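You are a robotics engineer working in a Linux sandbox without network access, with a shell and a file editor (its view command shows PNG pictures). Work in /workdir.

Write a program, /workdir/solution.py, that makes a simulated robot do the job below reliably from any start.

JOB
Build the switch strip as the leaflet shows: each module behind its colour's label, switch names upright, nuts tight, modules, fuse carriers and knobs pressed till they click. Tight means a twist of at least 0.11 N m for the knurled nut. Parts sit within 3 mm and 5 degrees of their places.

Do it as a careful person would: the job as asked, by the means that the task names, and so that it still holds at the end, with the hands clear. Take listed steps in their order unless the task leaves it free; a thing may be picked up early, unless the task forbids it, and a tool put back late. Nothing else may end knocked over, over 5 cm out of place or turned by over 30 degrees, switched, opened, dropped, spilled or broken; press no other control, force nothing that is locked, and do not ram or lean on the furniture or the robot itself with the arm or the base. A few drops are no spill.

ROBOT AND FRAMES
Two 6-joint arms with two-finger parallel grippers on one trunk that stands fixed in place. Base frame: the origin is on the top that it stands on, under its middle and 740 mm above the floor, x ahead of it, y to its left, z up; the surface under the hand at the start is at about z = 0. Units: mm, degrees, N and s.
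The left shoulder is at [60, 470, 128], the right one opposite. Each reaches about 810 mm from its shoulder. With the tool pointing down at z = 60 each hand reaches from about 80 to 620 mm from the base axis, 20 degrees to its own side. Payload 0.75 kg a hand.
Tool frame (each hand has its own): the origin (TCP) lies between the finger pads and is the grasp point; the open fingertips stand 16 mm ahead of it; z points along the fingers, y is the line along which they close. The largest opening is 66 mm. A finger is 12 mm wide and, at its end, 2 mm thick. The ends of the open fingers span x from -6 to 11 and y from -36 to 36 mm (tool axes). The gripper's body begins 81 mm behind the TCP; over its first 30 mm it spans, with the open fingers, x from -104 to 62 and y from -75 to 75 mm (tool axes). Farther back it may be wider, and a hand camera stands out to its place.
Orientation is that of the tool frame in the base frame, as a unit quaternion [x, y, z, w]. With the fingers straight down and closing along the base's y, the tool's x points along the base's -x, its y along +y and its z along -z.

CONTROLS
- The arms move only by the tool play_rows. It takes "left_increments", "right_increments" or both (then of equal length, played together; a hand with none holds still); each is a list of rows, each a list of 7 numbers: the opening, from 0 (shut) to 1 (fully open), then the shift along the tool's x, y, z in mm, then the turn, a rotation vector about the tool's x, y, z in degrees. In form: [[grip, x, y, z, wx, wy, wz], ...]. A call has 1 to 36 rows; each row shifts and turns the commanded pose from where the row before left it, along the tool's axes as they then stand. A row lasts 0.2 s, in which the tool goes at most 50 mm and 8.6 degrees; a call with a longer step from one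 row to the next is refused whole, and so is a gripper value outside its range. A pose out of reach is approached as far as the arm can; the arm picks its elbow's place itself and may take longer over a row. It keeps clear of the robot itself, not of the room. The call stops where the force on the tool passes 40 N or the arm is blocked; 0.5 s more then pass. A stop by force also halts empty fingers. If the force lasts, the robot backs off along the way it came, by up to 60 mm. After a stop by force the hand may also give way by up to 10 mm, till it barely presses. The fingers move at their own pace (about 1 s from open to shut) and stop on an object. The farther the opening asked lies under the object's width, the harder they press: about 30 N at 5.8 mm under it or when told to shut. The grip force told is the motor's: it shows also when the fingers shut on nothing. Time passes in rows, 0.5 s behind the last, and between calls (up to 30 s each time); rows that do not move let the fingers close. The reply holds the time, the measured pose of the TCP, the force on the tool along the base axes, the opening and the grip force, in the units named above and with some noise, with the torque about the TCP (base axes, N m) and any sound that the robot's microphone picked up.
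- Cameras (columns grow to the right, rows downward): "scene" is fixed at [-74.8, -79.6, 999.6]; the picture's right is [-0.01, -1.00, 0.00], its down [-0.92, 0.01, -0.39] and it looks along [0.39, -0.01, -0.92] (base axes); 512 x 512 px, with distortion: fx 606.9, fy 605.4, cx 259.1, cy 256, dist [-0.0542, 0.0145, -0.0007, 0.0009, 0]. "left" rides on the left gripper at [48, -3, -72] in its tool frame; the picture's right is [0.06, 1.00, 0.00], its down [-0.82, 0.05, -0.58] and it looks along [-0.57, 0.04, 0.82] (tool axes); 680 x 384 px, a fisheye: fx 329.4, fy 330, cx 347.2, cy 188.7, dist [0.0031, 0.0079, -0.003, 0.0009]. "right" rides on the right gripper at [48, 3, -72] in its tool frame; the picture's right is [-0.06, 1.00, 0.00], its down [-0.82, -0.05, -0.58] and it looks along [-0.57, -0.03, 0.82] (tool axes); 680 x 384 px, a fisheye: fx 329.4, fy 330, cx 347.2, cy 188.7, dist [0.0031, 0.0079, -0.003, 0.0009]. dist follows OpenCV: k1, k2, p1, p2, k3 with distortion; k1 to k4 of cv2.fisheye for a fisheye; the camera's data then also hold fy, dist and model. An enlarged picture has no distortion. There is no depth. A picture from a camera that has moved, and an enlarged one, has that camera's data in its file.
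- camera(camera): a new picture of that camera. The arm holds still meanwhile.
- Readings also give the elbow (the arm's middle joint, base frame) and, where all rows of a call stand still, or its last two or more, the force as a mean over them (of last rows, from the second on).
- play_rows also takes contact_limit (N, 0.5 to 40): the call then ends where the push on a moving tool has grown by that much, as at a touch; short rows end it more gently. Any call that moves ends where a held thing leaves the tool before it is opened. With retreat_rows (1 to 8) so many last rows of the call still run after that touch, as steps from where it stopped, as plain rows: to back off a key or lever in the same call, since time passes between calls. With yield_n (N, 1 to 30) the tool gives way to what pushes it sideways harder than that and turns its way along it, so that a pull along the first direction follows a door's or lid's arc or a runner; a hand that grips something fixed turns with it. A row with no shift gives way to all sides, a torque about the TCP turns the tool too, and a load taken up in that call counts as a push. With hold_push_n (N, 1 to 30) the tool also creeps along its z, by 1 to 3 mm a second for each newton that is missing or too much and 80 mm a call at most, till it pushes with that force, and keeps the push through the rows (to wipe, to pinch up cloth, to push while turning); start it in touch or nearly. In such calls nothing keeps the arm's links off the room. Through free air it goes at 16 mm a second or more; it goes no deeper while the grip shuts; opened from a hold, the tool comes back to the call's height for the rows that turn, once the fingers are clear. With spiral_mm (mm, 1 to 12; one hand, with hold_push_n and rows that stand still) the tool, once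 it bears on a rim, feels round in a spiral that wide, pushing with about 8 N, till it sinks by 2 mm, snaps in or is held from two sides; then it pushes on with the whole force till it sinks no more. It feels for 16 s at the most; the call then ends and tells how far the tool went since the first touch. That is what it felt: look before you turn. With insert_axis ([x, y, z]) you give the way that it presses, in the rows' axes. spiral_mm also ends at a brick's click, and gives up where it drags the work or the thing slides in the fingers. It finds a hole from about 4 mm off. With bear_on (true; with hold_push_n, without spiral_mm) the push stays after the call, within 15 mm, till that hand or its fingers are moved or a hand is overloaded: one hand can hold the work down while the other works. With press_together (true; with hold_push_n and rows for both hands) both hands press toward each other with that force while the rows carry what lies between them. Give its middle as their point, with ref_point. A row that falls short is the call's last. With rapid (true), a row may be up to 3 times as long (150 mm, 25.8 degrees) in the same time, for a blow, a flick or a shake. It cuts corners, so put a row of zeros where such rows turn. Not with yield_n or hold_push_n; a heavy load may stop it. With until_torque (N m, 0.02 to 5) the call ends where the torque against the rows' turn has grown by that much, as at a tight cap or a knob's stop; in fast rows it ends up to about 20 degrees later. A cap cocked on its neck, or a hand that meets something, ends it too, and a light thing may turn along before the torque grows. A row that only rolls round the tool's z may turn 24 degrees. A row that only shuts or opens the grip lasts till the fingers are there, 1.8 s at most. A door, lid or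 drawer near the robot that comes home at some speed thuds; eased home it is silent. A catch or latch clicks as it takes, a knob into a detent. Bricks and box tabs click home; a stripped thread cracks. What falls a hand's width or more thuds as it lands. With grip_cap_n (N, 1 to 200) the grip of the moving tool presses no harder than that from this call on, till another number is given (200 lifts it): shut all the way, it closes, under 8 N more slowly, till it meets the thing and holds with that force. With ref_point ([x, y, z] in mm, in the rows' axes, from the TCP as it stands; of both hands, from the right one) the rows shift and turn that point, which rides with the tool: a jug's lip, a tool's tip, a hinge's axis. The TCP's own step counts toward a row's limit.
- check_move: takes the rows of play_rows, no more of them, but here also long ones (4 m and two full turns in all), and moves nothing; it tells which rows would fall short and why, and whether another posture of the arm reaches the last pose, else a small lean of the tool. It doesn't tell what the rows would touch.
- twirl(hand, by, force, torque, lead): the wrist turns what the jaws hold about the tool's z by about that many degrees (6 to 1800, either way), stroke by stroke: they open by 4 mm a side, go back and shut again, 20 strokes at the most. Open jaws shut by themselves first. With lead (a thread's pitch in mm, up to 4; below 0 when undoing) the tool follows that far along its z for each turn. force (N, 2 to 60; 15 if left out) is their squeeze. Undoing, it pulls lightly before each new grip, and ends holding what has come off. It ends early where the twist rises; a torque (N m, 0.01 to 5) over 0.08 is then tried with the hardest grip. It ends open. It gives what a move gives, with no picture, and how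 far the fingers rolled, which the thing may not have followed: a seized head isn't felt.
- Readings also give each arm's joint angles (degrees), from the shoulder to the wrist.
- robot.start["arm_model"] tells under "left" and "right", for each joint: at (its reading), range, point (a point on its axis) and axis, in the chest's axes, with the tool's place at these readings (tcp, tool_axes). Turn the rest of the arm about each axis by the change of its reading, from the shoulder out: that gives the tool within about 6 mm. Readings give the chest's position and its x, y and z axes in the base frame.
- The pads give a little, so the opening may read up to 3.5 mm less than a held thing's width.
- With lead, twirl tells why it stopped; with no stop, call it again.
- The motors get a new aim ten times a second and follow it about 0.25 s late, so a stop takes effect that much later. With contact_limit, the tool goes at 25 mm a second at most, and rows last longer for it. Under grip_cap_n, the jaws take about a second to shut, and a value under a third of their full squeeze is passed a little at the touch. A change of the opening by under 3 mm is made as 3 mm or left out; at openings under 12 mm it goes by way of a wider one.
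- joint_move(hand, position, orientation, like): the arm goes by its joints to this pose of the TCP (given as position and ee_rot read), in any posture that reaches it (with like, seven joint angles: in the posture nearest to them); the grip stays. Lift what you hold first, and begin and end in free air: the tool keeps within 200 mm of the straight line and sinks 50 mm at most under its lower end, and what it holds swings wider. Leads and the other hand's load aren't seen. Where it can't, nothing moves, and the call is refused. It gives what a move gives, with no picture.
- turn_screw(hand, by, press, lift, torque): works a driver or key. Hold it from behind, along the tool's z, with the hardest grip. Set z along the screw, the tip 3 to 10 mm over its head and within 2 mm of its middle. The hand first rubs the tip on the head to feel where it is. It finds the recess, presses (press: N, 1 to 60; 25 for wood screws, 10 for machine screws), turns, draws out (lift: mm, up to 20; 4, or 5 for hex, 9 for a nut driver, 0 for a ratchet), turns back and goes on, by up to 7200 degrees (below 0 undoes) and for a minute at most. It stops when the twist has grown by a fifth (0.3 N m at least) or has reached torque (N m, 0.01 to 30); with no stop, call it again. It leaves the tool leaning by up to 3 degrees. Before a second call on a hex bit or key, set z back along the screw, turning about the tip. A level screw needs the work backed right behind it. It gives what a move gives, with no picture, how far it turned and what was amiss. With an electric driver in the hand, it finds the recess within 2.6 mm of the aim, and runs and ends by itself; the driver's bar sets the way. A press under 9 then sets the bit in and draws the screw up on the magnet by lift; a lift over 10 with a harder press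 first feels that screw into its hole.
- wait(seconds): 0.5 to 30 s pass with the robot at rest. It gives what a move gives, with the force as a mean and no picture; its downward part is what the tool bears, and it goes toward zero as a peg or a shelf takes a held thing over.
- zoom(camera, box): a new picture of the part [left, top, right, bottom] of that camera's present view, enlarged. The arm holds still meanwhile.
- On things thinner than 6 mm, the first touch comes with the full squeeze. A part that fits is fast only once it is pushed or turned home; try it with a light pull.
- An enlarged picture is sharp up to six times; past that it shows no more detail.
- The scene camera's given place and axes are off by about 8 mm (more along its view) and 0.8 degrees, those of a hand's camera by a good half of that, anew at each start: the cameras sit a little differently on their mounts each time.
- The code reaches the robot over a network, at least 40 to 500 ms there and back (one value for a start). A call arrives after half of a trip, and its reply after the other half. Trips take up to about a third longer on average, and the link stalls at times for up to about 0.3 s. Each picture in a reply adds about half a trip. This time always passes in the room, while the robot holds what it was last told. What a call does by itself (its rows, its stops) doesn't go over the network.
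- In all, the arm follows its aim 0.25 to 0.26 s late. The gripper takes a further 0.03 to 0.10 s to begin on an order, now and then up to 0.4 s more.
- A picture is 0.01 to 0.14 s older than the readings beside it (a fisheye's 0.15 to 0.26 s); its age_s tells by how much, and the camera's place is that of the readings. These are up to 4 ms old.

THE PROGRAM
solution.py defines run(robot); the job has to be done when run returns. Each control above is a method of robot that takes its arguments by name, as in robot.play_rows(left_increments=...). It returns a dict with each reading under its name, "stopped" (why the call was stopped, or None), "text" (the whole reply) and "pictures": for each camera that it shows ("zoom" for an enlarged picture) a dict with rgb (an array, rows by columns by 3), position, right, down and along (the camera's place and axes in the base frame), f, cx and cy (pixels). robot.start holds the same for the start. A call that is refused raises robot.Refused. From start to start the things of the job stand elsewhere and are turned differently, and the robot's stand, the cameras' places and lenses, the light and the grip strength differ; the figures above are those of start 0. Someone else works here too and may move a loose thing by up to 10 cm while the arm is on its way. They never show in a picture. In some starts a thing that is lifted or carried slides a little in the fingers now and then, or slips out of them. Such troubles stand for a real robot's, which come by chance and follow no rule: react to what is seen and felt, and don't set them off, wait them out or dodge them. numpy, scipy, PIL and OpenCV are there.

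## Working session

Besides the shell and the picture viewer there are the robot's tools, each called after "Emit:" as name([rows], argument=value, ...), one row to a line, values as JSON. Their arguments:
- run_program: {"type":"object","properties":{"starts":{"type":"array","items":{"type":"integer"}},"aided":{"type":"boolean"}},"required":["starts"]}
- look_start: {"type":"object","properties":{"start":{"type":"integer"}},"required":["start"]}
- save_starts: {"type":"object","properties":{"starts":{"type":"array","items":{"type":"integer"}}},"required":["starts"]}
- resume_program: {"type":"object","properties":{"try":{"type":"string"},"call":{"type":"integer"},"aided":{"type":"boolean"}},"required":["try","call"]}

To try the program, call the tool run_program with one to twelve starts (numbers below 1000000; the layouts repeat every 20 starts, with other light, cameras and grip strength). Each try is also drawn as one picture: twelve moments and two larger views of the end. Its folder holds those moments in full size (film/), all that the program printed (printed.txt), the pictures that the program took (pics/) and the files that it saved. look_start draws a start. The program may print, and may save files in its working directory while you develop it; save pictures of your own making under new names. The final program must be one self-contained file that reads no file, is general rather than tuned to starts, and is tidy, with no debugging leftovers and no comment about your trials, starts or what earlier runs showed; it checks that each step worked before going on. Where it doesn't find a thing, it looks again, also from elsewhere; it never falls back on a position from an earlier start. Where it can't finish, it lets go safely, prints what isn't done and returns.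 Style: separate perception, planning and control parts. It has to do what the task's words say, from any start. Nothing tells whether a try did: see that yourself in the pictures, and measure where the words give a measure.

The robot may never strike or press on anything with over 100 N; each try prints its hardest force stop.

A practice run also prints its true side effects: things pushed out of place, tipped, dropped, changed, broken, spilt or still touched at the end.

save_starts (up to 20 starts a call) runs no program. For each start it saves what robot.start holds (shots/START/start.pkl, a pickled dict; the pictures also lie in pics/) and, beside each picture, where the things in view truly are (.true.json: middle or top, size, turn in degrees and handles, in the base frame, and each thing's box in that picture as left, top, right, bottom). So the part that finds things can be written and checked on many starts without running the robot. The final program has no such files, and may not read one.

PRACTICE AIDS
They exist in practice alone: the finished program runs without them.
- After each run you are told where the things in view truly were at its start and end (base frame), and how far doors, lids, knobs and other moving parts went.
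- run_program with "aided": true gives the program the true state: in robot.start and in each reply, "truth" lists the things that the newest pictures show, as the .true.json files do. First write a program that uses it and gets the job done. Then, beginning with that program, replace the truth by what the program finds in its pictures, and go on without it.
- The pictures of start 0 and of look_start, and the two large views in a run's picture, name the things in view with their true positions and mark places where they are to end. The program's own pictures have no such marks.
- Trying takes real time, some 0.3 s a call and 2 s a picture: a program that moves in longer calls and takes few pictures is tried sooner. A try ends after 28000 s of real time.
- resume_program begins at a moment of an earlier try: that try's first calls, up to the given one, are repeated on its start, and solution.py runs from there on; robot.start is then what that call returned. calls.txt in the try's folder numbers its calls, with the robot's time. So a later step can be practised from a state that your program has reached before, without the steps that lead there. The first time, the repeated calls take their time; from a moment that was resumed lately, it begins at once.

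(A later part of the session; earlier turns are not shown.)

```bash
cd /workdir && cat tmp/mz.py; ls runs/075_start287/pics | grep -c png; grep -n -E "camera|zoom" runs/075_start287/calls.txt | awk 'NR>0' | tail -75 | cut -c1-140
```

```text
"""montage of the zooms of a clean run between two calls: RUN a b [W]"""
import json,glob,sys
from PIL import Image, ImageDraw
r,a,b=sys.argv[1],int(sys.argv[2]),int(sys.argv[3]); W=int(sys.argv[4]) if len(sys.argv)>4 else 200
calls=[l.split() for l in open(f'runs/{r}/calls.txt')]
zooms=[(int(c[0]),float(c[1])) for c in calls if c[3]=='zoom']
fs=sorted(glob.glob(f'runs/{r}/pics/*zoom*.json'),key=lambda f:int(f.split('/')[-1].split('_')[0]))
sel=[(n,t,f) for (n,t),f in zip(zooms,fs) if a<=n<=b]; K=1600//W
im=Image.new('RGB',(W*K,W*((len(sel)+K-1)//K)))
for k,(n,t,f) in enumerate(sel):
    p=Image.open(f.replace('.json','.png')).convert('RGB'); p.thumbnail((W,W)); ImageDraw.Draw(p).text((2,2),f'{n} {t:.0f} '+str([round(x) for x in json.load(open(f))['position']]),fill=(255,0,0)); im.paste(p,(k%K*W,k//K*W))
im.save('tmp/m.png')
105
88:88 252.7 s zoom
91:91 267.1 s zoom
99:99 281.8 s zoom
108:108 299.5 s zoom
111:111 313.9 s zoom
118:118 327.6 s zoom
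137:137 370.1 s zoom
139:139 374.4 s zoom
150:150 401.0 s zoom
170:170 443.1 s zoom
172:172 446.7 s zoom
174:174 450.2 s zoom
176:176 459.0 s zoom
183:183 473.3 s zoom
203:203 525.1 s zoom
205:205 534.2 s zoom
212:212 551.0 s zoom
220:220 563.9 s zoom
222:222 568.1 s zoom
229:229 584.3 s zoom
251:251 641.0 s zoom
260:260 660.5 s zoom
268:268 678.8 s zoom
270:270 685.5 s zoom
279:279 704.4 s zoom
298:298 746.3 s zoom
300:300 765.5 s zoom
307:307 781.3 s zoom
318:318 800.4 s zoom
321:321 811.1 s zoom
329:329 830.2 s zoom
340:340 849.9 s zoom
342:342 858.3 s zoom
350:350 876.9 s zoom
370:370 916.9 s zoom
372:372 921.4 s zoom
379:379 937.6 s zoom
402:402 990.6 s zoom
404:404 995.4 s zoom
412:412 1013.7 s zoom
420:420 1030.2 s zoom
425:425 1050.2 s zoom
434:434 1069.3 s zoom
455:455 1117.7 s zoom
457:457 1124.1 s zoom
466:466 1140.4 s zoom
473:473 1153.4 s zoom
476:476 1167.2 s zoom
485:485 1183.2 s zoom
495:495 1211.0 s zoom
497:497 1216.1 s zoom
499:499 1234.3 s zoom
507:507 1250.3 s zoom
517:517 1268.7 s zoom
519:519 1273.8 s zoom
522:522 1286.0 s zoom
532:532 1307.8 s zoom
540:540 1325.4 s zoom
542:542 1333.0 s zoom
550:550 1352.6 s zoom
571:571 1392.6 s zoom
573:573 1396.4 s zoom
576:576 1408.1 s zoom
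584:584 1427.7 s zoom
592:592 1442.1 s zoom
594:594 1448.3 s zoom
601:601 1460.6 s zoom
622:622 1507.5 s zoom
630:630 1522.1 s zoom
710:710 1741.7 s zoom
717:717 1754.5 s zoom
791:791 1957.2 s zoom
799:799 1972.7 s zoom
815:815 2001.4 s zoom
824:824 2017.9 s zoom
```

```bash
cd /workdir && sed -n 420,715p src/c_perception.py
```

```text
            if readings[0].support < 0.25:
                break
        candidates.append(sorted(readings, key=lambda reading: -reading.score))
    things = []
    for readings in sorted(candidates, key=lambda readings: -readings[0].score):
        best = readings[0]
        if best.credible and not any(covers(view, other[0], best) for other in things):
            things.append(readings)
    return things


def covers(view, reading, other):
    """Whether two readings claim the same part of a picture."""
    def hull(one):
        pixels = view.pixels(apply(inverse(view.camera) @ one.pose, one.kind.shape.corners))
        return cv2.convexHull(pixels.astype(np.float32))
    hulls = hull(reading), hull(other)
    return cv2.intersectConvexConvex(*hulls)[0] > 0.4 * min(map(cv2.contourArea, hulls))


def scan_views(views, shape, trials, blur, most):
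    """The sum over pictures of how well a shape lines up with them at each of some like poses."""
    return sum(view.scan(shape, inverse(view.camera) @ trials[0], inverse(view.camera) @ trials, blur, most)
               for view in views)


def fit_views(views, shape, place, spread, reaches):
    """Draws a shape onto the edges of several pictures at once, and gives its pose."""
    for reach in reaches:
        matches = [view.fit(shape, inverse(view.camera) @ place, spread, (reach,)) for view in views]
        pull = sum(match.information @ offset(place, view.camera @ match.seen) for view, match in zip(views, matches))
        place = nudge(place, np.linalg.solve(sum(match.information for match in matches), pull))
    return place


def find_leaflet(views):
    """The pose of the standing leaflet, or None. In one picture a printed line can pass for its side,
    so the fit has to hold in all of them."""
    places = np.array(list(itertools.product(range(380, 640, 4), range(-400, 220, 5), (0,), np.arange(-114, -65, 1.5))))
    trials = pose(about(Z, places[:, 3]), places[:, :3])
    central = norm(places - places.mean(0)).argsort()
    places, trials, fits = places[central], trials[central], []
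    for k in best_apart(scan_views(views, LEAFLET, trials, 3.5, 90), places / (10, 10, 10, 5), 16):
        place = fit_views(views, LEAFLET, trials[k], (10, 10, 0.5, 1, 0.2, 3), (12, 12, 12, 10, 8, 6, 5, 5))
        matches = [view.fit(LEAFLET, inverse(view.camera) @ place, (2, 2, 0.5, 1, 0.2, 0.7), (5, 3, 2))
                   for view in views]
        fits.append((sum(match.merit for match in matches), place))
    merit, place = max(fits, key=lambda fit: fit[0])
    note('leaflet', merit, place, sorted((m, norm(p[:2, 3] - place[:2, 3])) for m, p in fits))
    return pose(about(Z, heading(place)), place[:3, 3] * (1, 1, 0)) if merit > 140 else None


def read_together(views, kind, place, perched):
    """How well several pictures bear out that a part lies at a pose."""
    readings = [read_thing(view, kind, place, (5, 3, 2)) for view in views]
    if sum(reading.pose[:3, 1] @ place[:3, 1] for reading in readings) < 0:
        place = place @ HALF_TURN
    scores = {colour: np.mean([reading.scores[colour] for reading in readings]) for colour in kind.colours}
    return Reading(kind, place, np.mean([reading.support for reading in readings]), scores, perched)


def read_in_space(views, kind, place):
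    """Fits a kind that may lie at any height and tilt to several pictures at once."""
    chance, spread = np.random.default_rng(0), (3, 3, 4, 6, 1.5, 1.2) if kind is FASCIA else (2, 2, 2, 6, 6, 6)
    for size, blur in ((1.0, 4.5), (0.6, 2.5), (0.3, 2.5)):
        jolts = chance.normal(size=(500, 6)) * spread * MM_AND_DEG * np.linspace(0, size, 500)[:, None]
        trials = place @ pose(turn(jolts[:, 3:]), jolts[:, :3] + Z * kind.size[2] / 2) @ shift(z=-kind.size[2] / 2)
        place = trials[scan_views(views, kind.shape, trials, blur, 150).argmax()]
    place = fit_views(views, kind.shape, place, (4, 4, 4, 6, 6, 6), (9, 7, 5, 4, 4))
    return read_together(views, kind, place, perched=True)


def read_likeliest(views, kind, scored):
    """Readings that start from the most promising poses in some stacks of trials, each given with its scores."""
    peaks = [(scores[k], trials[k]) for trials, scores in scored for k in best_apart(scores, trials[:, :2, 3] / 15, 2)]
    scores, poses = map(np.array, zip(*peaks))
    places = np.c_[poses[:, :3, 3] / 5, poses[:, :3, 2] * 4, np.abs(poses[:, :3, 0]) * 4 * (not kind.is_round)]
    return [read_in_space(views, kind, poses[k]) for k in best_apart(scores, places, 40)]


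def find_perched(views, kind, colour, guesses):
    """Readings of a part that lies on or against something, the best first. guesses: poses, stacked by attitude."""
    def likeness(view):
        values = view.linear.reshape(-1, 3)
        misfits = colour_misfits(np.c_[values / view.white / 0.75, values.max(1) > 0.94],
                                 "white" if len(kind.casing) else colour)
        return (1 - misfits / 9).astype(np.float32).reshape(view.blocked.shape)

    def scored(trials):
        scores = sum(view.sample(like, view.pixels(apply(inverse(view.camera) @ trials, inner))).mean(1)
                     for view, like in zip(views, maps)) * 0.4
        chosen = (-scores).argsort()[:len(scores) // 4 + 1]
        return trials[chosen], scores[chosen] + scan_views(views, kind.shape, trials[chosen], 4.5, 80)

    maps, inner = [likeness(view) for view in views], block(*0.6 * kind.size[:2], *kind.size[2] * np.array([0.2, 0.8]))
    return sorted(read_likeliest(views, kind, map(scored, guesses)), key=lambda one: -one.scores[colour])


def find_fallen_fascia(views, place):
    """Readings of the fascia where it has come down near a pose, on any side and on anything; the best first."""
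    def scored(trials):
        # Any long edge bears out its sides; what counts is how much better one shift along it does than the others.
        scores = scan_views(views, FASCIA.shape, trials, 4.5, 80).reshape(len(alongs), -1)
        return trials, (scores - 0.6 * scores.mean(0)).ravel()

    alongs, asides, yaws = (sorted(range(-end, end + 1, step), key=abs) for end, step in ((12, 4), (100, 5), (24, 3)))
    moves = np.array(list(itertools.product(alongs, asides, yaws)))
    level = pose(about(Z, heading(place)), FASCIA.middle(place) * (1, 1, 0))
    spots = level @ pose(about(Z, moves[:, 2]), moves * (1, 1, 0))
    guesses = (spots @ shift(z=lift) @ FASCIA.resting(about(Y, pitch) @ about(X, roll))
               for roll, pitch, lift in itertools.product(range(0, 360, 15), (0, -5, 5), (0, 12, 24, 36)))
    readings = read_likeliest(views, FASCIA, map(scored, guesses)) + [read_in_space(views, FASCIA, place)]
    readings.sort(key=lambda one: -one.score)
    for _ in range(4):
        # Its windows repeat and look much the same from both sides, so a good fit may have a better neighbour.
        for along, flip in itertools.product((0, -POCKET_PITCH, POCKET_PITCH), (pose(), pose(about(X, 180), 23 * Z))):
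            guess = readings[0].pose @ shift(x=along) @ flip
            lying = relocate(views[0], FASCIA, FASCIA.fallen(guess), 6).pose
            readings += [read_in_space(views, FASCIA, guess), read_together(views, FASCIA, lying, perched=False)]
        readings.sort(key=lambda one: 80 * one.perched - one.score)
    return readings


def white_of(view, strip):
    """What white looks like to a camera, judged by the frame's grey top."""
    probes = np.array(top_probes(np.arange(-140, 141, 10), (-24.5, 24.5), FRAME_TOP))
    grey = np.median(view.colours(FRAME, inverse(view.camera) @ strip, probes)[:, :3] * view.white, 0)
    return grey / grey[1] / FRAME_TINT


def read_labels(views, strip):
    """The pocket behind each colour's label. Where a label is hidden or unclear the leaflet decides."""
    misfits = 2.0 - 2.0 * np.eye(len(POCKETS))
    for column, x in enumerate(POCKETS):
        probes = np.array([(x + dx, -28.1, 23, 0, -1, 0) for dx in (-8, -3, 3, 8)])
        samples = np.vstack([view.colours(FRAME, inverse(view.camera) @ strip, probes) for view in views])
        misfits[:, column] += [colour_misfit(samples, colour) for colour in LEAFLET_COLOURS]
    return {LEAFLET_COLOURS[row]: POCKETS[column] for row, column in zip(*linear_sum_assignment(misfits))}


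def relocate(view, kind, place, reach=10):
    """Reads a thing anew that is expected to rest within reach of a pose."""
    steps = np.arange(-reach, reach + 0.1)
    moves = np.array(list(itertools.product(steps, steps, (0,) if kind.is_round else (-6, -3, 0, 3, 6))))
    trials = pose(about(Z, moves[:, 2]) @ place[:3, :3], place[:3, 3] + moves * (1, 1, 0))
    back = inverse(view.camera)
    scores = view.scan(kind.shape, back @ place, back @ trials, 3)
    best = max((read_thing(view, kind, trials[k], (10, 7, 5, 3, 2, 2))
                for k in best_apart(scores, moves / (3, 3, 9), 3)), key=lambda reading: reading.support)
    if best.pose[:3, 1] @ place[:3, 1] < 0:
        best.pose = best.pose @ HALF_TURN
    return best


def find_held(view, kind, tool, held):
    """Fits a part that the fingers hold, expected at pose held in the tool frame."""
    def merit(match):
        # From so close, a tilt looks much like a shift: of two good fits the one nearer to held is the likelier.
        slid = offset(back @ PINCH, match.seen @ inverse(held) @ PINCH) / MM_AND_DEG
        return match.support - 0.01 * norm(slid / (1, 0.5, 2, 0.5, give, 0.5))

    back, give = inverse(view.camera) @ tool, 3 if kind is FASCIA else 1
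    moves = np.array(list(itertools.product(np.arange(-6, 6.1, 0.5), (-0.7, 0, 0.7), np.arange(-3, 9.1, 0.75),
                                            np.arange(-6 * give, 6.1 * give, 2))))
    trials = back @ PINCH @ pose(about(Y, moves[:, 3]), moves[:, :3]) @ inverse(PINCH) @ held
    scores = view.scan(kind.shape, back @ held, trials, 2.5) - 0.01 / give * norm(moves / (1, 1, 2, 1))
    return max((view.fit(kind.shape, trials[k], (2, 2, 2, 3, 3, 3), (8, 6, 4, 3, 2, 2))
                for k in best_apart(scores, moves / (1, 1, 1.5, 3), 6)), key=merit)


def find_seated(views, seat, place):
    """The pose of the part that sits in or on a seat, or None if there is none."""
    kind, asides = seat.kind, (0, -0.8, 0.8, -1.6, 1.6)
    moves = np.array(list(itertools.product(asides, asides, np.arange(-2, seat.clear + 2, 0.5))))
    trials = place @ pose(position=moves)
    starts = trials[best_apart(scan_views(views, kind.crown, trials, 3.5, 200), moves / (1.5, 1.5, 2), 8)]
    matches = max(([view.fit(kind.crown, inverse(view.camera) @ start, (1, 1, 2, 3, 3, 2), (8, 6, 4, 3, 2, 2))
                    for view in views] for start in starts), key=lambda fits: sum(one.support for one in fits))
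    support, probes = np.mean([match.support for match in matches]), kind.paint[kind.paint[:, 5] > 0]
    paint = np.vstack([view.colours(kind.shape, match.seen, probes) for view, match in zip(views, matches)])
    trace('seated', views[0], kind, views[0].camera @ matches[0].seen, f'{support:.2f} {colour_misfit(paint, seat.colour):.1f}', offset(place, views[0].camera @ matches[0].seen) / U)
    if kind in (CARRIER, FASCIA):
        # An empty holder and the bare frame have much the outline of what goes there, but not its colour.
        found = support > 0.65 and colour_misfit(paint, seat.colour) < 5
    else:
        found = support > 0.48
    return views[0].camera @ matches[0].seen if found else None


@dataclass(eq=False)
class Thing:
    """A loose thing on the table: the ways to read it, the best first, and whether that is from a close look."""
    readings: list
    checked: bool = False

    @property
    def middle(self):
        return self.readings[0].middle

    def read_as(self, seat):
        return next((one for one in self.readings if one.kind is seat.kind and seat.colour in one.scores), None)

    def doubt(self, seat):
        """How much speaks against its being the part for a seat."""
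        reading, best = self.read_as(seat), self.readings[0]
        return best.score - reading.scores[seat.colour] + 40 * max(0.85 - best.support, 0) if reading else 1000


class World:
    """What is known of the table."""

    STRIP = (Solid(block(304, 56, 0, FRAME_TOP)), Solid(block(346, 24, 0, 8)))
    ROBOT = [Solid(rings((radius, 0), (radius, height), sides=12) + (x, y, 0))
             for x, y, radius, height in ((0, 0, 54, 70), (0, 0, 32, 900), (60, -470, 113, 22), (60, -470, 62, 150),
                                          (60, 470, 113, 22), (60, 470, 62, 150))]
    SAME_PLACE = 22

    def __init__(self):
        self.strip = self.leaflet = None
        self.things, self.seats = [], []

    def fitted(self):
        return [solid.placed(self.strip @ seat.place @ shift(z=seat.height))
                for seat in self.seats if seat.filled for solid in seat.kind.shape.solids]

    def fixtures(self):
        """The strip with the parts that are in it, and the robot's post and feet."""
        return [solid.placed(self.strip) for solid in self.STRIP] + self.fitted() + self.ROBOT

    def blockers(self, fascia=True):
        """The large things, whose edges are not to be taken for those of small parts."""
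        large = self.fixtures() + [solid.placed(self.leaflet) for solid in LEAFLET.solids if self.leaflet is not None]
        large += [thing.readings[0].solid for thing in self.things if fascia and thing.readings[0].kind is FASCIA]
        return [solid.grown(1.5) for solid in large]

    def near(self, point, small=True):
        things = [thing for thing in self.things if (thing.readings[0].kind is not FASCIA) == small]
        nearest = min(things, key=lambda thing: norm(thing.middle - point), default=None)
        return nearest if nearest and norm(nearest.middle - point) < self.SAME_PLACE else None

    def accounts_for(self, reading):
        """Whether a part that is already known takes up the place of a reading."""
        middles = [seat.kind.middle(self.strip @ seat.place) for seat in self.seats if seat.filled]
        middles += [thing.middle for thing in self.things]
        belly = np.r_[reading.middle - Z * reading.kind.size.min() / 4, 1]
        return (any(norm(middle - reading.middle) < 9 for middle in middles)
                or any((solid.planes @ belly).max() < -1 for solid in self.fitted()))

    def screens(self, eye, thing):
        """What hides some of a thing on the bare table from a point."""
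        if thing.readings[0].perched:
            return []
        solids = self.fixtures() + [other.readings[0].solid for other in self.things if other is not thing]
        rays = apply(thing.readings[0].pose, thing.readings[0].kind.skin) - eye
        return [solid.grown(1.0) for solid in solids if solid.crossed(eye, rays).any()]

    def expect(self, reading, place):
        """Notes where a thing that has left the fingers should now lie."""
        self.things.append(Thing([Reading(reading.kind, place, reading.support, reading.scores)]))

    def absorb(self, found, anew=None):
        """Takes in what a picture shows. What a close look has told is kept, but for the thing looked at anew."""
        for readings in sorted(found, key=lambda readings: -readings[0].score):
            known = self.near(readings[0].middle)
            if known is None:
                self.things.append(Thing(readings))
            elif known is anew:
                known.readings, anew = readings, None
            elif not known.checked and readings[0].score > known.readings[0].score:
                known.readings = readings

    def review(self, view, anew=None):
        """Takes in the small things that a picture shows, and forgets those that it ought to show but does not.
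        One that was seen clearly before is given up only when it is looked at anew or another has its place."""
        found = find_things(view)
        for thing in list(self.things):
            kind, place = thing.readings[0].kind, thing.readings[0].pose
            seen = any(norm(readings[0].middle - thing.middle) < 8 for readings in found)
            if seen or kind is FASCIA or thing.readings[0].perched:
                continue
            if thing is anew or view.shows(apply(inverse(view.camera) @ place, kind.skin)).all():
                again = sorted((read_thing(view, one.kind, one.pose, (12, 8, 5, 3, 2)) for one in thing.readings),
                               key=lambda one: -one.score)
                displaced = any(covers(view, readings[0], again[0]) for readings in found)
                if again[0].credible and not displaced:
                    found.append(again)
                elif displaced or thing is anew or thing.readings[0].score < 70:
                    self.things.remove(thing)
        self.absorb(found, anew)

    def thing_for(self, seat):
        """The thing that goes to a seat when all are shared out among the empty seats, or None."""
        empties = [other for other in self.seats if not other.filled]
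        doubts = [[thing.doubt(empty) for thing in self.things] + [45] * len(empties) for empty in empties]
        chosen = linear_sum_assignment(doubts)[1][empties.index(seat)]
        return self.things[chosen] if chosen < len(self.things) else None
```

```bash
cd /workdir && python3 tmp/mz.py 075_start287 495 630 320
```

```text
(no output)
```

View /workdir/tmp/m.png

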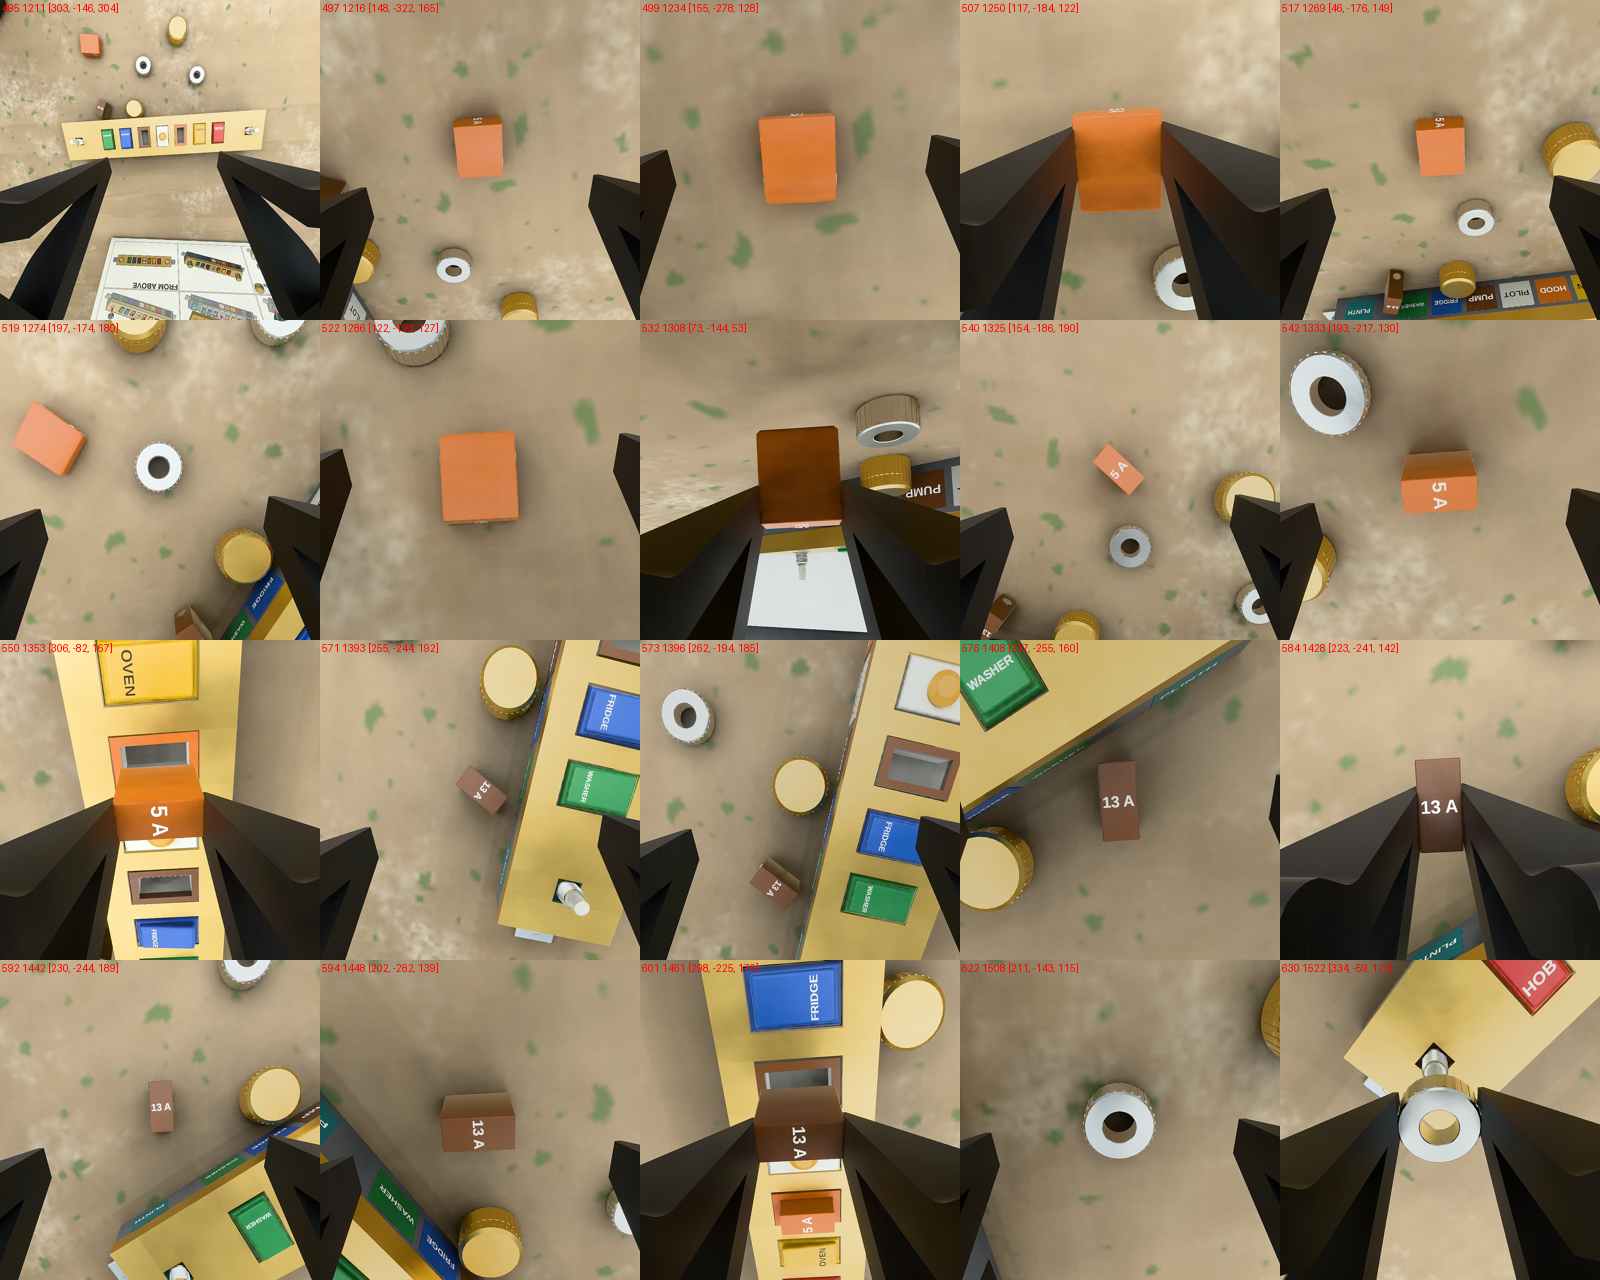

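```bash
cd /workdir && grep -n "def \|^class " src/f_control.py; sed -n '/def check_hold/,/^    def [a-z_]*(/p' src/f_control.py; sed -n '/def take(/,/^    def [a-z_]*(/p' src/f_control.py
```

```text
5:class Arm:
14:    def __init__(self, robot, side):
28:    def tool(self):
32:    def camera(self):
36:    def heard_click(self):
40:    def _read(self, reply):
57:    def friction(self, posture):
63:    def _call(self, control, **arguments):
69:    def rows(self, steps, **options):
74:    def _play(self, commands, **options):
88:    def follow(self, postures, rest=2, **options):
105:    def posture(self, tool):
111:    def swing(self, stops, pace=30.0):
122:    def line(self, *tools, pace=12.0, **options):
131:    def settle(self, tool, point, within, level, angle, tries=10):
155:    def set_grip(self, opening):
159:    def _feel_lead(self):
162:    def bear_down(self, force):
170:    def feel_in(self, width):
175:    def roll(self, angle, pace, **options):
183:    def view(self, box, blockers=()):
189:    def view_of(self, point, half_width, blockers=()):
201:class Traffic:
204:    def __init__(self, robot, world):
209:    def _go(self, arm, posture):
215:    def park(self, arm):
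221:    def travel(self, arm, posture):
227:    def look(self, aim, distance, arms=None, **wish):
241:class Lookout:
247:    def __init__(self, world, traffic):
252:    def _sight_frame(self, arm, is_first):
270:    def calibrate(self, arm):
290:    def view_labels(self, arm):
294:    def survey(self, arm):
302:    def open_up(self):
324:    def _find_fascia(self, views, xs, ys, headings, least):
334:    def _fascia_near(self, place):
345:    def _perched_near(self, kind, colour, spot, reach):
354:    def _adopt(self, readings, colour, least):
363:    def inspect(self, thing):
391:    def look_into(self, seat):
402:    def _hiding_places(self, last_seen):
412:    def _lying_near(self, kind, spot):
418:    def search(self, seat, last_seen):
437:class Fitter:
442:    def __init__(self, world, traffic):
445:    def rise(self, arm, room=18):
451:    def hover(self, arm, tool):
455:    def descend(arm, tool, point, within, level, angle):
465:    def _view_of(self, arm, kind, place, half_width, blockers=()):
470:    def grasp_at(self, arm, grasp, place):
483:    def take(self, move, thing, colour):
501:    def check_hold(self, arm):
514:    def let_go(arm, width, inroad=0):
520:    def release(self, arm):
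531:    def put_down(self, arm, place, check=True):
550:    def shove(self, thing):
568:    def _height(arm, goal):
572:    def enter(self, arm, seat, goal):
593:    def fit(self, move, seat):
603:    def take_out(self, move, seat):
612:    def press_home(self, move, seat):
638:    def tighten(self, seat):
671:    def recover(self, arm):
    def check_hold(self, arm):
        """Sees how a part sits in the fingers; it may have slid."""
        load = arm.load
        view = self._view_of(arm, load.kind, arm.tool @ load.held, 42)
        match = find_held(view, load.kind, arm.tool, load.held)
        trace('held', view, load.kind, view.camera @ match.seen, f'{match.support:.2f}', offset(inverse(load.grasp.tool), arm.model.mount @ match.seen) / U)
        if match.support < 0.3 or not load.grasp.holds(arm.opening):
            raise Interrupted("it does not sit in the fingers as it should")
        load.held = arm.model.mount @ match.seen
        if load.kind is SWITCH and load.grasp.fits and name_side(view, match.seen) < -1:
            raise Interrupted("its name is the other way round")

    @staticmethod
    def let_go(arm, width, inroad=0):
    def take(self, move, thing, colour):
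        """Finds a thing once more from just above it, grips it and lifts it."""
        arm, grasp, kind = move.arm, move.grasp, thing.readings[0].kind
        arm.grip = FULL_OPENING
        self.hover(arm, move.source @ grasp.tool)
        view = self._view_of(arm, kind, move.source, 48, self.world.screens(arm.camera[:3, 3], thing))
        reading = relocate(view, kind, move.source)
        drift = offset(move.source, reading.pose)
        trace('relocate', view, kind, reading.pose, f'{reading.support:.2f}', drift / U, {c: round(v) for c, v in reading.scores.items()})
        if reading.support < 0.5 or reading.scores[colour] < reading.score - 20:
            raise Interrupted("it is no longer where it was")
        if norm(drift[:3]) > 2.5 and np.isinf(hold_costs(arm, Terrain(self.world, thing), [grasp], reading.pose[None])):
            raise Interrupted("it has moved")
        self.grasp_at(arm, grasp, reading.pose)
        self.world.things.remove(thing)
        arm.load = Load(kind, grasp, inverse(grasp.tool), reading)
        self.rise(arm)

    def check_hold(self, arm):
```

```bash
cd /workdir && sed -n 1,150p src/c_perception.py; cat src/dev.py; ls tmp/*.py | tr '\n' ' '
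```

```text
# ======================================================================================================
# Perception
# ======================================================================================================

NEAREST = 10.0
HUE_BOOST = 2.0


def camera_pose(picture):
    axes = np.array([picture["right"], picture["down"], picture["along"]]).T
    return pose(Rotation.from_matrix(axes).as_matrix(), picture["position"])


def grain_of(image, blur):
    """Direction of a picture's edges, as the cosine and sine of twice its angle, spread by blur."""
    gx, gy = cv2.Sobel(image, -1, 1, 0, scale=1 / 8), cv2.Sobel(image, -1, 0, 1, scale=1 / 8)
    xx, yy, xy = (gx * gx).sum(2), (gy * gy).sum(2), (gx * gy).sum(2)
    return cv2.GaussianBlur(np.dstack([xx - yy, 2 * xy]) / (xx + yy + 50)[..., None], (0, 0), blur)


@dataclass
class Match:
    """A shape fitted to a picture."""
    seen: np.ndarray          # its pose in the camera's frame
    support: float = 0.0      # share of its visible edge points that lie on an edge of the picture
    count: int = 0            # number of those points
    information: np.ndarray = field(default_factory=lambda: np.eye(6) * 1e-6)

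    @property
    def merit(self):
        return (self.support - 0.4) * self.count


class View:
    """An enlarged (pinhole) picture, the true pose of its camera and the solids known to be in the way."""

    def __init__(self, picture, camera, blockers=(), white=np.ones(3)):
        self.camera = camera
        self.focal = picture["f"]
        self.centre = np.array([picture["cx"], picture["cy"]]) - 0.5
        rgb = picture["rgb"].astype(np.float32)
        self.image = cv2.GaussianBlur(rgb, (0, 0), 1.0)
        self.linear = cv2.GaussianBlur((rgb / 255) ** 2.2, (0, 0), 1.0)
        self.size = np.array(rgb.shape[1::-1])
        self.blocked = np.zeros(rgb.shape[:2], np.uint8)
        self.tint = white
        self.block(blockers)

    def block(self, solids):
        for solid in solids:
            cv2.fillConvexPoly(self.blocked, self.silhouette(solid).round().astype(np.int32), 1)
        self.white = self.tint * np.median(np.append(self.linear[..., 1][self.blocked == 0], 0.4))
        self._grains = {}

    def pixels(self, points):
        """Picture coordinates of points given in the camera's frame."""
        return self.focal * points[..., :2] / np.maximum(points[..., 2:], 1e-3) + self.centre

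    def on_plane(self, pixels, height):
        """Where the lines of sight through pixels meet the level plane at a height."""
        pixels = np.asarray(pixels, float)
        rays = np.concatenate([(pixels - self.centre) / self.focal, np.ones(pixels.shape[:-1] + (1,))], -1)
        rays = rays @ self.camera[:3, :3].T
        eye = self.camera[:3, 3]
        return eye + rays * (height - eye[2]) / np.minimum(rays[..., 2:], -1e-3)

    @staticmethod
    def sample(image, pixels):
        flat = pixels.reshape(-1, pixels.shape[-2], 2).astype(np.float32)
        values = cv2.remap(image, flat, None, cv2.INTER_LINEAR)
        return values.reshape(pixels.shape[:-1] + image.shape[2:])

    def silhouette(self, solid):
        """Outline in the picture of a solid given in the base frame."""
        ends = apply(inverse(self.camera), solid.ends)
        ends = ends[(ends[..., 2] > NEAREST).any(1)]
        if len(ends) == 0:
            return np.full((1, 2), -1, np.float32)
        way = ends[:, ::-1] - ends
        ends = ends + way * (np.maximum(NEAREST - ends[..., 2:], 0) / np.maximum(way[..., 2:], 1e-9))
        return cv2.convexHull(self.pixels(ends.reshape(-1, 3)).astype(np.float32))[:, 0]

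    def shows(self, points, border=4):
        """Which points (camera frame) lie in the picture and clear of the blockers."""
        pixels = self.pixels(points)
        free = (pixels > border).all(1) & (pixels < self.size - 1 - border).all(1) & (points[:, 2] > NEAREST)
        columns, rows = pixels[free].round().astype(int).T
        free[free] = self.blocked[rows, columns] == 0
        return free

    def footprint(self):
        """Corners of the stretch of table that the picture shows from not too flat an angle."""
        corners = self.on_plane(self.size * np.array([(0, 0), (0, 1), (1, 0), (1, 1)]), 0)[:, :2]
        eye, radius = self.camera[:2, 3], 0.9 * self.camera[2, 3]
        return np.maximum(corners.min(0), eye - radius), np.minimum(corners.max(0), eye + radius)

    def edge_points(self, shape, seen):
        """The shape's visible edge points: their indices, pixels and the edges' normals in the picture."""
        index = shape.seen_from(inverse(seen)[:3, 3])
        index = index[self.shows(apply(seen, shape.points[index]))]
        points = apply(seen, shape.points[index])
        pixels = self.pixels(points)
        along = self.pixels(points + 0.1 * shape.tangents[index] @ seen[:3, :3].T) - pixels
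        broadside = norm(along) > 0.02 * self.focal / points[:, 2]
        along = along[broadside] / norm(along[broadside])[:, None]
        return index[broadside], pixels[broadside], along[:, ::-1] * (-1, 1)

    def _slopes(self, image, pixels, normals, steps):
        line = pixels[:, None] + normals[:, None] * steps[..., None]
        side = normals[:, None, ::-1] * (1.5, -1.5)
        profile = sum(self.sample(image, line + k * side) for k in (-1, 0, 1))
        return norm(profile[:, 2:] - profile[:, :-2]) / 6

    def nearest_edges(self, pixels, normals, reach):
        """Distance along each normal to the likeliest edge within reach, and that edge's strength."""
        def summit(a, b, c):
            return np.clip(0.5 * (a - c) / np.minimum(a - 2 * b + c, -1e-6), -1, 1)

        steps = np.arange(-reach - 2, reach + 3)
        slope = self._slopes(self.image, pixels, normals, steps)
        inner, steps = slope[:, 1:-1], steps[2:-2]
        merit = np.where((inner >= slope[:, :-2]) & (inner > slope[:, 2:]), np.minimum(inner, 12 + 0.1 * inner), 0)
        merit = merit * np.exp(-0.5 * (steps / (0.6 * reach)) ** 2)
        rows, best = np.arange(len(pixels)), merit.argmax(1)
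        distance = steps[best] + summit(*(slope[rows, best + k] for k in range(3)))
        if reach <= 3:
            # A lens blurs light, not pixel values: only in linear light does an edge keep its place.
            fine = self._slopes(self.linear, pixels, normals, distance[:, None] + np.arange(-2, 3))
            distance = distance + summit(*np.log(fine + 1e-6).T)
        return distance, np.where(merit.max(1) > 0, inner[rows, best], 0)

    def fit(self, shape, seen, spread, reaches=(10, 7, 5, 3, 2, 2), prior=None):
        """Draws a shape onto the picture's edges. spread: how far (mm, degrees; along and about the shape's
        axes) it is expected to lie from prior, which is where it starts unless given."""
        prior = seen if prior is None else prior
        stiffness = (spread * MM_AND_DEG) ** -2
        for reach in reaches:
            index, pixels, normals = self.edge_points(shape, seen)
            if len(index) < 12:
                return Match(seen)
            distance, strength = self.nearest_edges(pixels, normals, reach)
            targets, own = pixels + normals * distance[:, None], shape.points[index]
            trust = np.clip((strength - 1.5) / 6, 0, 1)
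            for tolerance in (0.5, 0.3, 0.2):
                points = apply(seen, own)
                misses = ((targets - self.pixels(points)) * normals).sum(1)
                pull = np.c_[normals, -(normals * points[:, :2]).sum(1) / points[:, 2]] * self.focal / points[:, 2:]
                pull = pull @ seen[:3, :3]
                jacobian = np.c_[pull, np.cross(own, pull)]
                weights = trust / (1 + (misses / (reach * tolerance)) ** 2) ** 2 * 4 / reach ** 2


# ---- development logging
import pickle, time, traceback, os
np.set_printoptions(precision=1, suppress=True, linewidth=170)
U = np.array([1, 1, 1, DEG, DEG, DEG])
LOG, NOTES, TEXT = [], [], []
RESUME = open('/workdir/resume.txt').read().split() if os.path.exists('/workdir/resume.txt') else None
LAST_STEP = int(RESUME[2]) if RESUME and len(RESUME) > 2 else 6
BASE = int(RESUME[1]) if RESUME else 0
class Logged:
    def __init__(self, robot):
        self._r = robot; self.start = robot.start; self.Refused = robot.Refused
        if RESUME:
            self.start = {**pickle.load(open(f'/workdir/runs/{RESUME[0]}/log.pkl', 'rb'))[0][0][2], **{k: v for k, v in robot.start.items() if k not in ('pictures', 'arm_model')}}
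            self.first = pickle.load(open(f'/workdir/runs/{RESUME[0]}/log.pkl', 'rb'))[0][0][2]
        LOG.append(('start', None, self.first if RESUME else robot.start))
    def __getattr__(self, name):
        f = getattr(self._r, name)
        def call(**kw):
            try:
                r = f(**kw)
            except self.Refused as e:
                LOG.append((name, kw, dict(refused=str(e)))); raise
            lite = dict(r); lite['pictures'] = {c: {k: v for k, v in p.items() if k != 'rgb'} for c, p in r['pictures'].items()}
            LOG.append((name, kw, lite))
            return r
        return call
def note(*a): NOTES.append((len(LOG) - 1,) + a)
def log(*a): TEXT.append(f'{BASE + len(LOG) - 1:4d} ' + ' '.join(map(str, a)))
def say(tag, arm, *a):
    r = arm.reply; t = [l[:200] for l in r['text'].split('\n') if not l.startswith(('heard', 'left_', 'right_', 'right joints', 'left joints', 'chest', 'clock', 'stopped', 'truth'))]
    log(tag, arm.side[0], *a, 'F', arm.force, 'op', arm.opening, (r.get('stopped') or '')[:90], r.get('heard') or '', *t)
def trace(tag, view, kind, place, *a):
    log(tag, *a); note(tag, kind.name, view.camera, place)
    im = np.clip(view.image, 0, 255).astype(np.uint8)[:, :, ::-1].copy()
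    for p in view.edge_points(kind.shape, inverse(view.camera) @ place)[1]: cv2.circle(im, (int(p[0] * 16), int(p[1] * 16)), 16, (255, 0, 255), -1, cv2.LINE_AA, 4)
    cv2.imwrite(f'o{BASE + len(LOG) - 1:04d}_{tag}.jpg', im)
KINDS = {k.name: k for k in SMALL_KINDS + (FASCIA,)}
def checkpoint(job):
    w = job.world
    note('state', BASE + len(LOG) - 1, dict(strip=w.strip, leaflet=w.leaflet, filled=[(s.height, s.fast) for s in w.seats], out=[a.side for a in job.traffic.out],
         things=[[(r.kind.name, r.pose, r.support, r.scores, r.perched) for r in t.readings] for t in w.things],
         arms={a.side: (a.model.errors.copy(), a.model.stated_mount, a.white, a.lead.copy(), a.grip) for a in job.traffic.arms}))
    log('checkpoint')
def load_state(job, s):
    w = job.world; w.strip, w.leaflet = s['strip'], s['leaflet']
    job.steps = leaflet_steps(dict(zip(LEAFLET_COLOURS, POCKETS))); w.seats = sum(job.steps, [])
    for seat, f in zip(w.seats, s['filled']): seat.height, seat.fast = f if isinstance(f, tuple) else (0.0 if f else None, f)
    w.things = [Thing([Reading(KINDS[r[0]], *r[1:]) for r in t]) for t in s['things']]
    job.traffic.out = {a for a in job.traffic.arms if a.side in s['out']}
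    for a in job.traffic.arms: a.model.errors, a.model.stated_mount, a.white, a.lead, a.grip = s['arms'][a.side]
def restore(job):
    if RESUME:
        load_state(job, [n[3] for n in pickle.load(open(f'/workdir/runs/{RESUME[0]}/log.pkl', 'rb'))[1] if n[1] == 'state' and n[2] <= BASE][-1])
_survey = Job.survey
Job.survey = lambda self: self.steps or _survey(self)
_run = run
def run(robot):
    t = time.process_time()
    try:
        _run(Logged(robot))
    except Exception:
        print(traceback.format_exc()[-700:])
    pickle.dump((LOG, NOTES), open('log.pkl', 'wb'))
    open('text.txt', 'w').write('\n'.join(TEXT) + '\n')
    print('cpu %.0f' % (time.process_time() - t))
tmp/a1.py tmp/a2.py tmp/a3.py tmp/a4.py tmp/a5.py tmp/a6.py tmp/a7.py tmp/c.py tmp/c0.py tmp/c1.py tmp/c2.py tmp/c3.py tmp/c4.py tmp/cache.py tmp/clean.py tmp/cov.py tmp/cov2.py tmp/cov3.py tmp/d0.py tmp/d1.py tmp/d2.py tmp/d3.py tmp/d4.py tmp/d5.py tmp/e.py tmp/e50.py tmp/e51.py tmp/e52.py tmp/e53.py tmp/e54.py tmp/e55.py tmp/e56.py tmp/e57.py tmp/e58.py tmp/e59.py tmp/e70.py tmp/e71.py tmp/e72.py tmp/e73.py tmp/e74.py tmp/e_a.py tmp/e_b.py tmp/e_c.py tmp/e_plan_with_rescue.py tmp/ed.py tmp/f.py tmp/f0.py tmp/f1.py tmp/f2.py tmp/f3.py tmp/f4.py tmp/f5.py tmp/f6.py tmp/g.py tmp/g1.py tmp/h.py tmp/h1.py tmp/h2.py tmp/h3.py tmp/h4.py tmp/h5.py tmp/i1.py tmp/i2.py tmp/j.py tmp/j2.py tmp/j3.py tmp/j4.py tmp/j5.py tmp/j6.py tmp/j_drop.py tmp/j_fdrop.py tmp/j_fdrop2.py tmp/j_lean.py tmp/j_mis.py tmp/j_out.py tmp/j_pick.py tmp/j_see.py tmp/j_see2.py tmp/j_survey.py tmp/j_two.py tmp/jobonly.py tmp/k.py tmp/k1.py tmp/k2.py tmp/k3.py tmp/k4.py tmp/kin.py tmp/l.py tmp/l1.py tmp/lf0.py tmp/lf1.py tmp/lf2.py tmp/lf3.py tmp/lf4.py tmp/lf5.py tmp/lf6.py tmp/lf7.py tmp/lf8.py tmp/lf9.py tmp/m.py tmp/miss.py tmp/mz.py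 tmp/n0.py tmp/p.py tmp/p1.py tmp/p10.py tmp/p11.py tmp/p2.py tmp/p3.py tmp/p4.py tmp/p5.py tmp/p6.py tmp/p7.py tmp/p8.py tmp/p9.py tmp/plot.py tmp/q1.py tmp/q2.py tmp/q3.py tmp/q4.py tmp/r.py tmp/s.py tmp/s2.py tmp/s3.py tmp/s4.py tmp/s5.py tmp/s6.py tmp/s7.py tmp/s8.py tmp/s9.py tmp/see1.py tmp/see2.py tmp/see3.py tmp/see4.py tmp/see5.py tmp/slip.py tmp/slips.py tmp/solution_052.py tmp/solution_066.py tmp/solution_068.py tmp/solution_072.py tmp/solution_075.py tmp/solution_dev.py tmp/st.py tmp/tr.py tmp/u.py tmp/unused.py tmp/v.py tmp/v1.py tmp/v2.py tmp/w.py 
```

```bash
cd /workdir && cat tmp/see1.py | head -50; cat tmp/ed.py; cat build.sh; cat final.py; ls runs/*/log.pkl | wc -l; nproc; sed -n 363,402p src/f_control.py; sed -n 463,470p src/f_control.py; sed -n 531,612p src/f_control.py; sed -n 671,690p src/f_control.py
```

```text
import re,glob,sys,itertools,collections
import numpy as np
st=collections.defaultdict(list)
for d in sorted(glob.glob(f'runs/{sys.argv[1]}_start*/text.txt')):
    L=open(d).read().split('\n')
    for i,l in enumerate(L):
        m=re.match(r'\s*(\d+) SEE (\w+) (\w+) (.*?) at .*? mm (.*)',l)
        if not m: continue
        sup=[x.split()[2]+'/'+x.split()[3] for x in L[i-3:i] if 'seated' in x]
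        ps=[np.array(x.split(),float) for x in re.findall(r'\[(.*?)\]',m[5])]
        gap=max([np.linalg.norm(a-b) for a,b in itertools.combinations(ps,2)],default=99)
        st[m[2],m[4]].append((min(float(s.split('/')[0]) for s in sup),gap,len(ps)))
        if len(ps)<3 or gap>3: print(d.split('/')[1],l[:150],sup,'%.1f'%gap)
for k,v in st.items():
    v=np.array(v); print(k,len(v),'support min %.2f med %.2f'%(v[:,0].min(),np.median(v[:,0])),'gap max %.1f'%v[v[:,2]==3,1].max(), 'all three', int((v[:,2]==3).sum()))
K,P,D_,E_,C,G,DEV=['/workdir/src/'+n for n in('b_kit.py','c_perception.py','d_arm.py','e_plan.py','f_control.py','g_job.py','dev.py')]
def sub(f,a,b):
    s=open(f).read(); assert s.count(a)==1,(f,a,s.count(a)); open(f,'w').write(s.replace(a,b))
def span(f,a,b,new):
    """replace from the start of a up to the start of b"""
    s=open(f).read(); assert s.count(a)==1,(f,a,s.count(a)); i=s.index(a); j=s.index(b,i+1) if b else len(s); open(f,'w').write(s[:i]+new+s[j:])
#!/bin/bash
# build.sh [job file] : dev build
cat src/a_*.py src/b_*.py src/c_*.py src/d_*.py $(ls src/e_*.py 2>/dev/null) src/f_*.py ${@:-src/g_job.py} src/dev.py > solution.py
cp solution.py lib.py
python3 -m py_compile solution.py
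"""dev tool: writes the clean solution.py from src"""
import glob, re, sys
out = []
for f in sorted(glob.glob('/workdir/src/[a-g]_*.py')):
    text = open(f).read().rstrip('\n') + '\n'
    lines = [l for l in text.split('\n') if not re.match(r'\s+(note|say|trace|log|checkpoint|restore)\(', l)]
    out.append('\n'.join(lines).replace('[:LAST_STEP]', ''))
text = '\n\n'.join(out)
dest = sys.argv[1] if len(sys.argv) > 1 else '/workdir/solution.py'
open(dest, 'w').write(text)
compile(text, dest, 'exec')
for n, l in enumerate(text.split('\n'), 1):
    if len(l) > 120: print('long', n, len(l), l.strip()[:60])
    if re.search(r'truth|\bU\b|LAST_STEP|pickle|open\(', l): print('dev?', n, l.strip()[:80])
print(len(text.split('\n')), 'lines')
154
2
    def inspect(self, thing):
        """Looks closely at a thing, from a new side if it has had such a look. It is forgotten if it is not there."""
        world, reading = self.world, thing.readings[0]
        if thing not in world.things:
            return
        if reading.kind is FASCIA:
            world.things.remove(thing)
            found = self._fascia_near(reading.pose)
        elif reading.perched:
            world.things.remove(thing)
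            sought = reading.kind, max(reading.scores, key=reading.scores.get), thing.middle, 25
            found = self._perched_near(*sought) or self._perched_near(*sought)
        else:
            wish = {}
            if thing.checked:
                wish = dict(lean=next(self.slants))
            elif reading.kind is CARRIER and abs(reading.pose[2, 2]) < 0.5:
                # Only its rating tells the top of a lying carrier from the bottom: look at one end.
                axis = np.arctan2(reading.pose[1, 2], reading.pose[0, 2]) / DEG
                wish = dict(yaw=(axis + 90) % 180 - 90, lean=(-15, 0), yaw_scale=20)
            arm = self.traffic.look(thing.middle, 175, **wish)
            view = arm.view_of(thing.middle, 72, world.blockers())
            world.review(view, thing)
            note('inspect', arm.side, view.camera, arm.tool, arm.white, thing.middle, [[(r.kind.name, r.pose, r.support, r.scores) for r in t.readings] for t in world.things if norm(t.middle - thing.middle) < 22])
            found = world.near(thing.middle)
        if found:
            found.checked = True

    def look_into(self, seat):
        """The pose of the part that is in a seat, or None."""
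        place = self.world.strip @ seat.place
        top = apply(place, Z * seat.kind.size[2])
        if seat.kind is FASCIA:
            views = [self.traffic.look(top, 260, yaw=0).view(self.WIDE)]
        else:
            # From one side alone, a part that leans in its seat can pass for one that stands.
            views = [self.traffic.look(top, 160, yaw=0, lean=slant).view_of(top, 45) for slant in self.SLANTS]
        return find_seated(views, seat, place)

    def _hiding_places(self, last_seen):
        arm.settle(tool, point, within, level, angle)

    def _view_of(self, arm, kind, place, half_width, blockers=()):
        if kind is FASCIA:
            return arm.view(self.AHEAD, blockers)
        return arm.view_of(kind.middle(place), half_width, blockers)

    def grasp_at(self, arm, grasp, place):
    def put_down(self, arm, place, check=True):
        load = arm.load
        self.hover(arm, place @ inverse(load.held))
        if check:
            self.check_hold(arm)
        tool = place @ inverse(load.held)
        try:
            self.descend(arm, shift(z=3) @ tool, load.held[:3, 3], 2.5, 2.5, 1.5)
            for _ in range(4):
                if arm.tool[2, 3] > tool[2, 3] + 0.8:
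                    arm.line(shift(z=-1) @ tool, pace=2)
        except Interrupted:
            # A part that has slid in the fingers meets the table early.
            if check or arm.tool[2, 3] > tool[2, 3] + 20:
                raise
        say('down', arm, offset(place, arm.tool @ load.held) / U)
        self.world.expect(load.reading, place)
        self.release(arm)

    def shove(self, thing):
        """Pushes a thing that the fingers cannot get round into the open."""
        reading = thing.readings[0]
        push = plan_shove(self.traffic.arms, Terrain(self.world, thing), reading)
        if push is None:
            raise Interrupted("there is no way to take it")
        arm, start, end = push
        arm.grip = SHOVE_OPENING
        self.hover(arm, start)
        self.descend(arm, start, PINCH[:3, 3], 1.2, 1.3, 1.5)
        self.world.things.remove(thing)
        self.world.expect(reading, reading.kind.fallen(end @ inverse(start) @ reading.pose))
        arm.line(end, pace=3, contact_limit=22)
        say('shoved', arm, offset(end, arm.tool) / U, start[:3, 3], end[:3, 3])
        arm.line(between(end, start, 6)[0], pace=3)
        self.rise(arm)

    @staticmethod
    def _height(arm, goal):
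        """How far the part in a hand is above its goal."""
        return offset(goal, arm.tool @ arm.load.held)[2]

    def enter(self, arm, seat, goal):
        """Lines a part up over its seat and feels it in."""
        for attempt in range(4):
            self.check_hold(arm)
            tool, foot = goal @ inverse(arm.load.held), arm.load.held[:3, 3]
            self.descend(arm, shift(z=seat.clear + 4) @ tool, foot, 0.7, 2.5, 0.7)
            say('lined', arm, offset(goal, arm.tool @ arm.load.held) / U)
            arm.line(shift(z=seat.entry - 3) @ tool, pace=2)
            say('touch', arm, offset(goal, arm.tool @ arm.load.held) / U)
            heights = [self._height(arm, goal)]
            while heights[-1] > seat.lodged and (len(heights) < 3 or heights[-1] < heights[-2] - 0.7):
                arm.feel_in(4 + attempt)
                say('felt', arm, offset(goal, arm.tool @ arm.load.held) / U)
                heights.append(self._height(arm, goal))
            if not arm.load.grasp.holds(arm.opening):
                raise Interrupted("it has slipped")
            if heights[-1] <= seat.lodged:
                return
            self.rise(arm)
        raise Interrupted("it does not go in")

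    def fit(self, move, seat):
        """Puts the part in a hand into its seat and lets go."""
        arm = move.arm
        self.hover(arm, move.target @ inverse(arm.load.held))
        arm.sounds = ""
        self.enter(arm, seat, move.target)
        arm.line(arm.tool, rest=1)
        seat.height = self._height(arm, move.target)
        self.release(arm)

    def take_out(self, move, seat):
        """Grips a part that sits badly in its seat and puts it back on the table."""
        arm, grasp, place = move.arm, move.grasp, move.target @ shift(z=max(seat.height, 0))
        self.hover(arm, place @ grasp.tool)
        self.grasp_at(arm, grasp, place)
        arm.load = Load(seat.kind, grasp, inverse(grasp.tool), Reading(seat.kind, place, scores={seat.colour: 0}))
        seat.height = None
        self.recover(arm)

    def press_home(self, move, seat):
    def recover(self, arm):
        """Brings a hand back to free air, and to the table whatever it still holds."""
        if arm.grip == 0:
            arm.set_grip(0)
            if arm.load is None:
                self.let_go(arm, arm.opening)
            elif arm.opening < 4:
                load, arm.load = arm.load, None
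                self.world.expect(load.reading, load.kind.fallen(arm.tool @ load.held))
        # A part that has slid in the fingers may hang lower than it did.
        self.rise(arm, 55 if arm.load else 18)
        if arm.load:
            self.put_down(arm, plan_put_back(arm, Terrain(self.world)), check=False)
```

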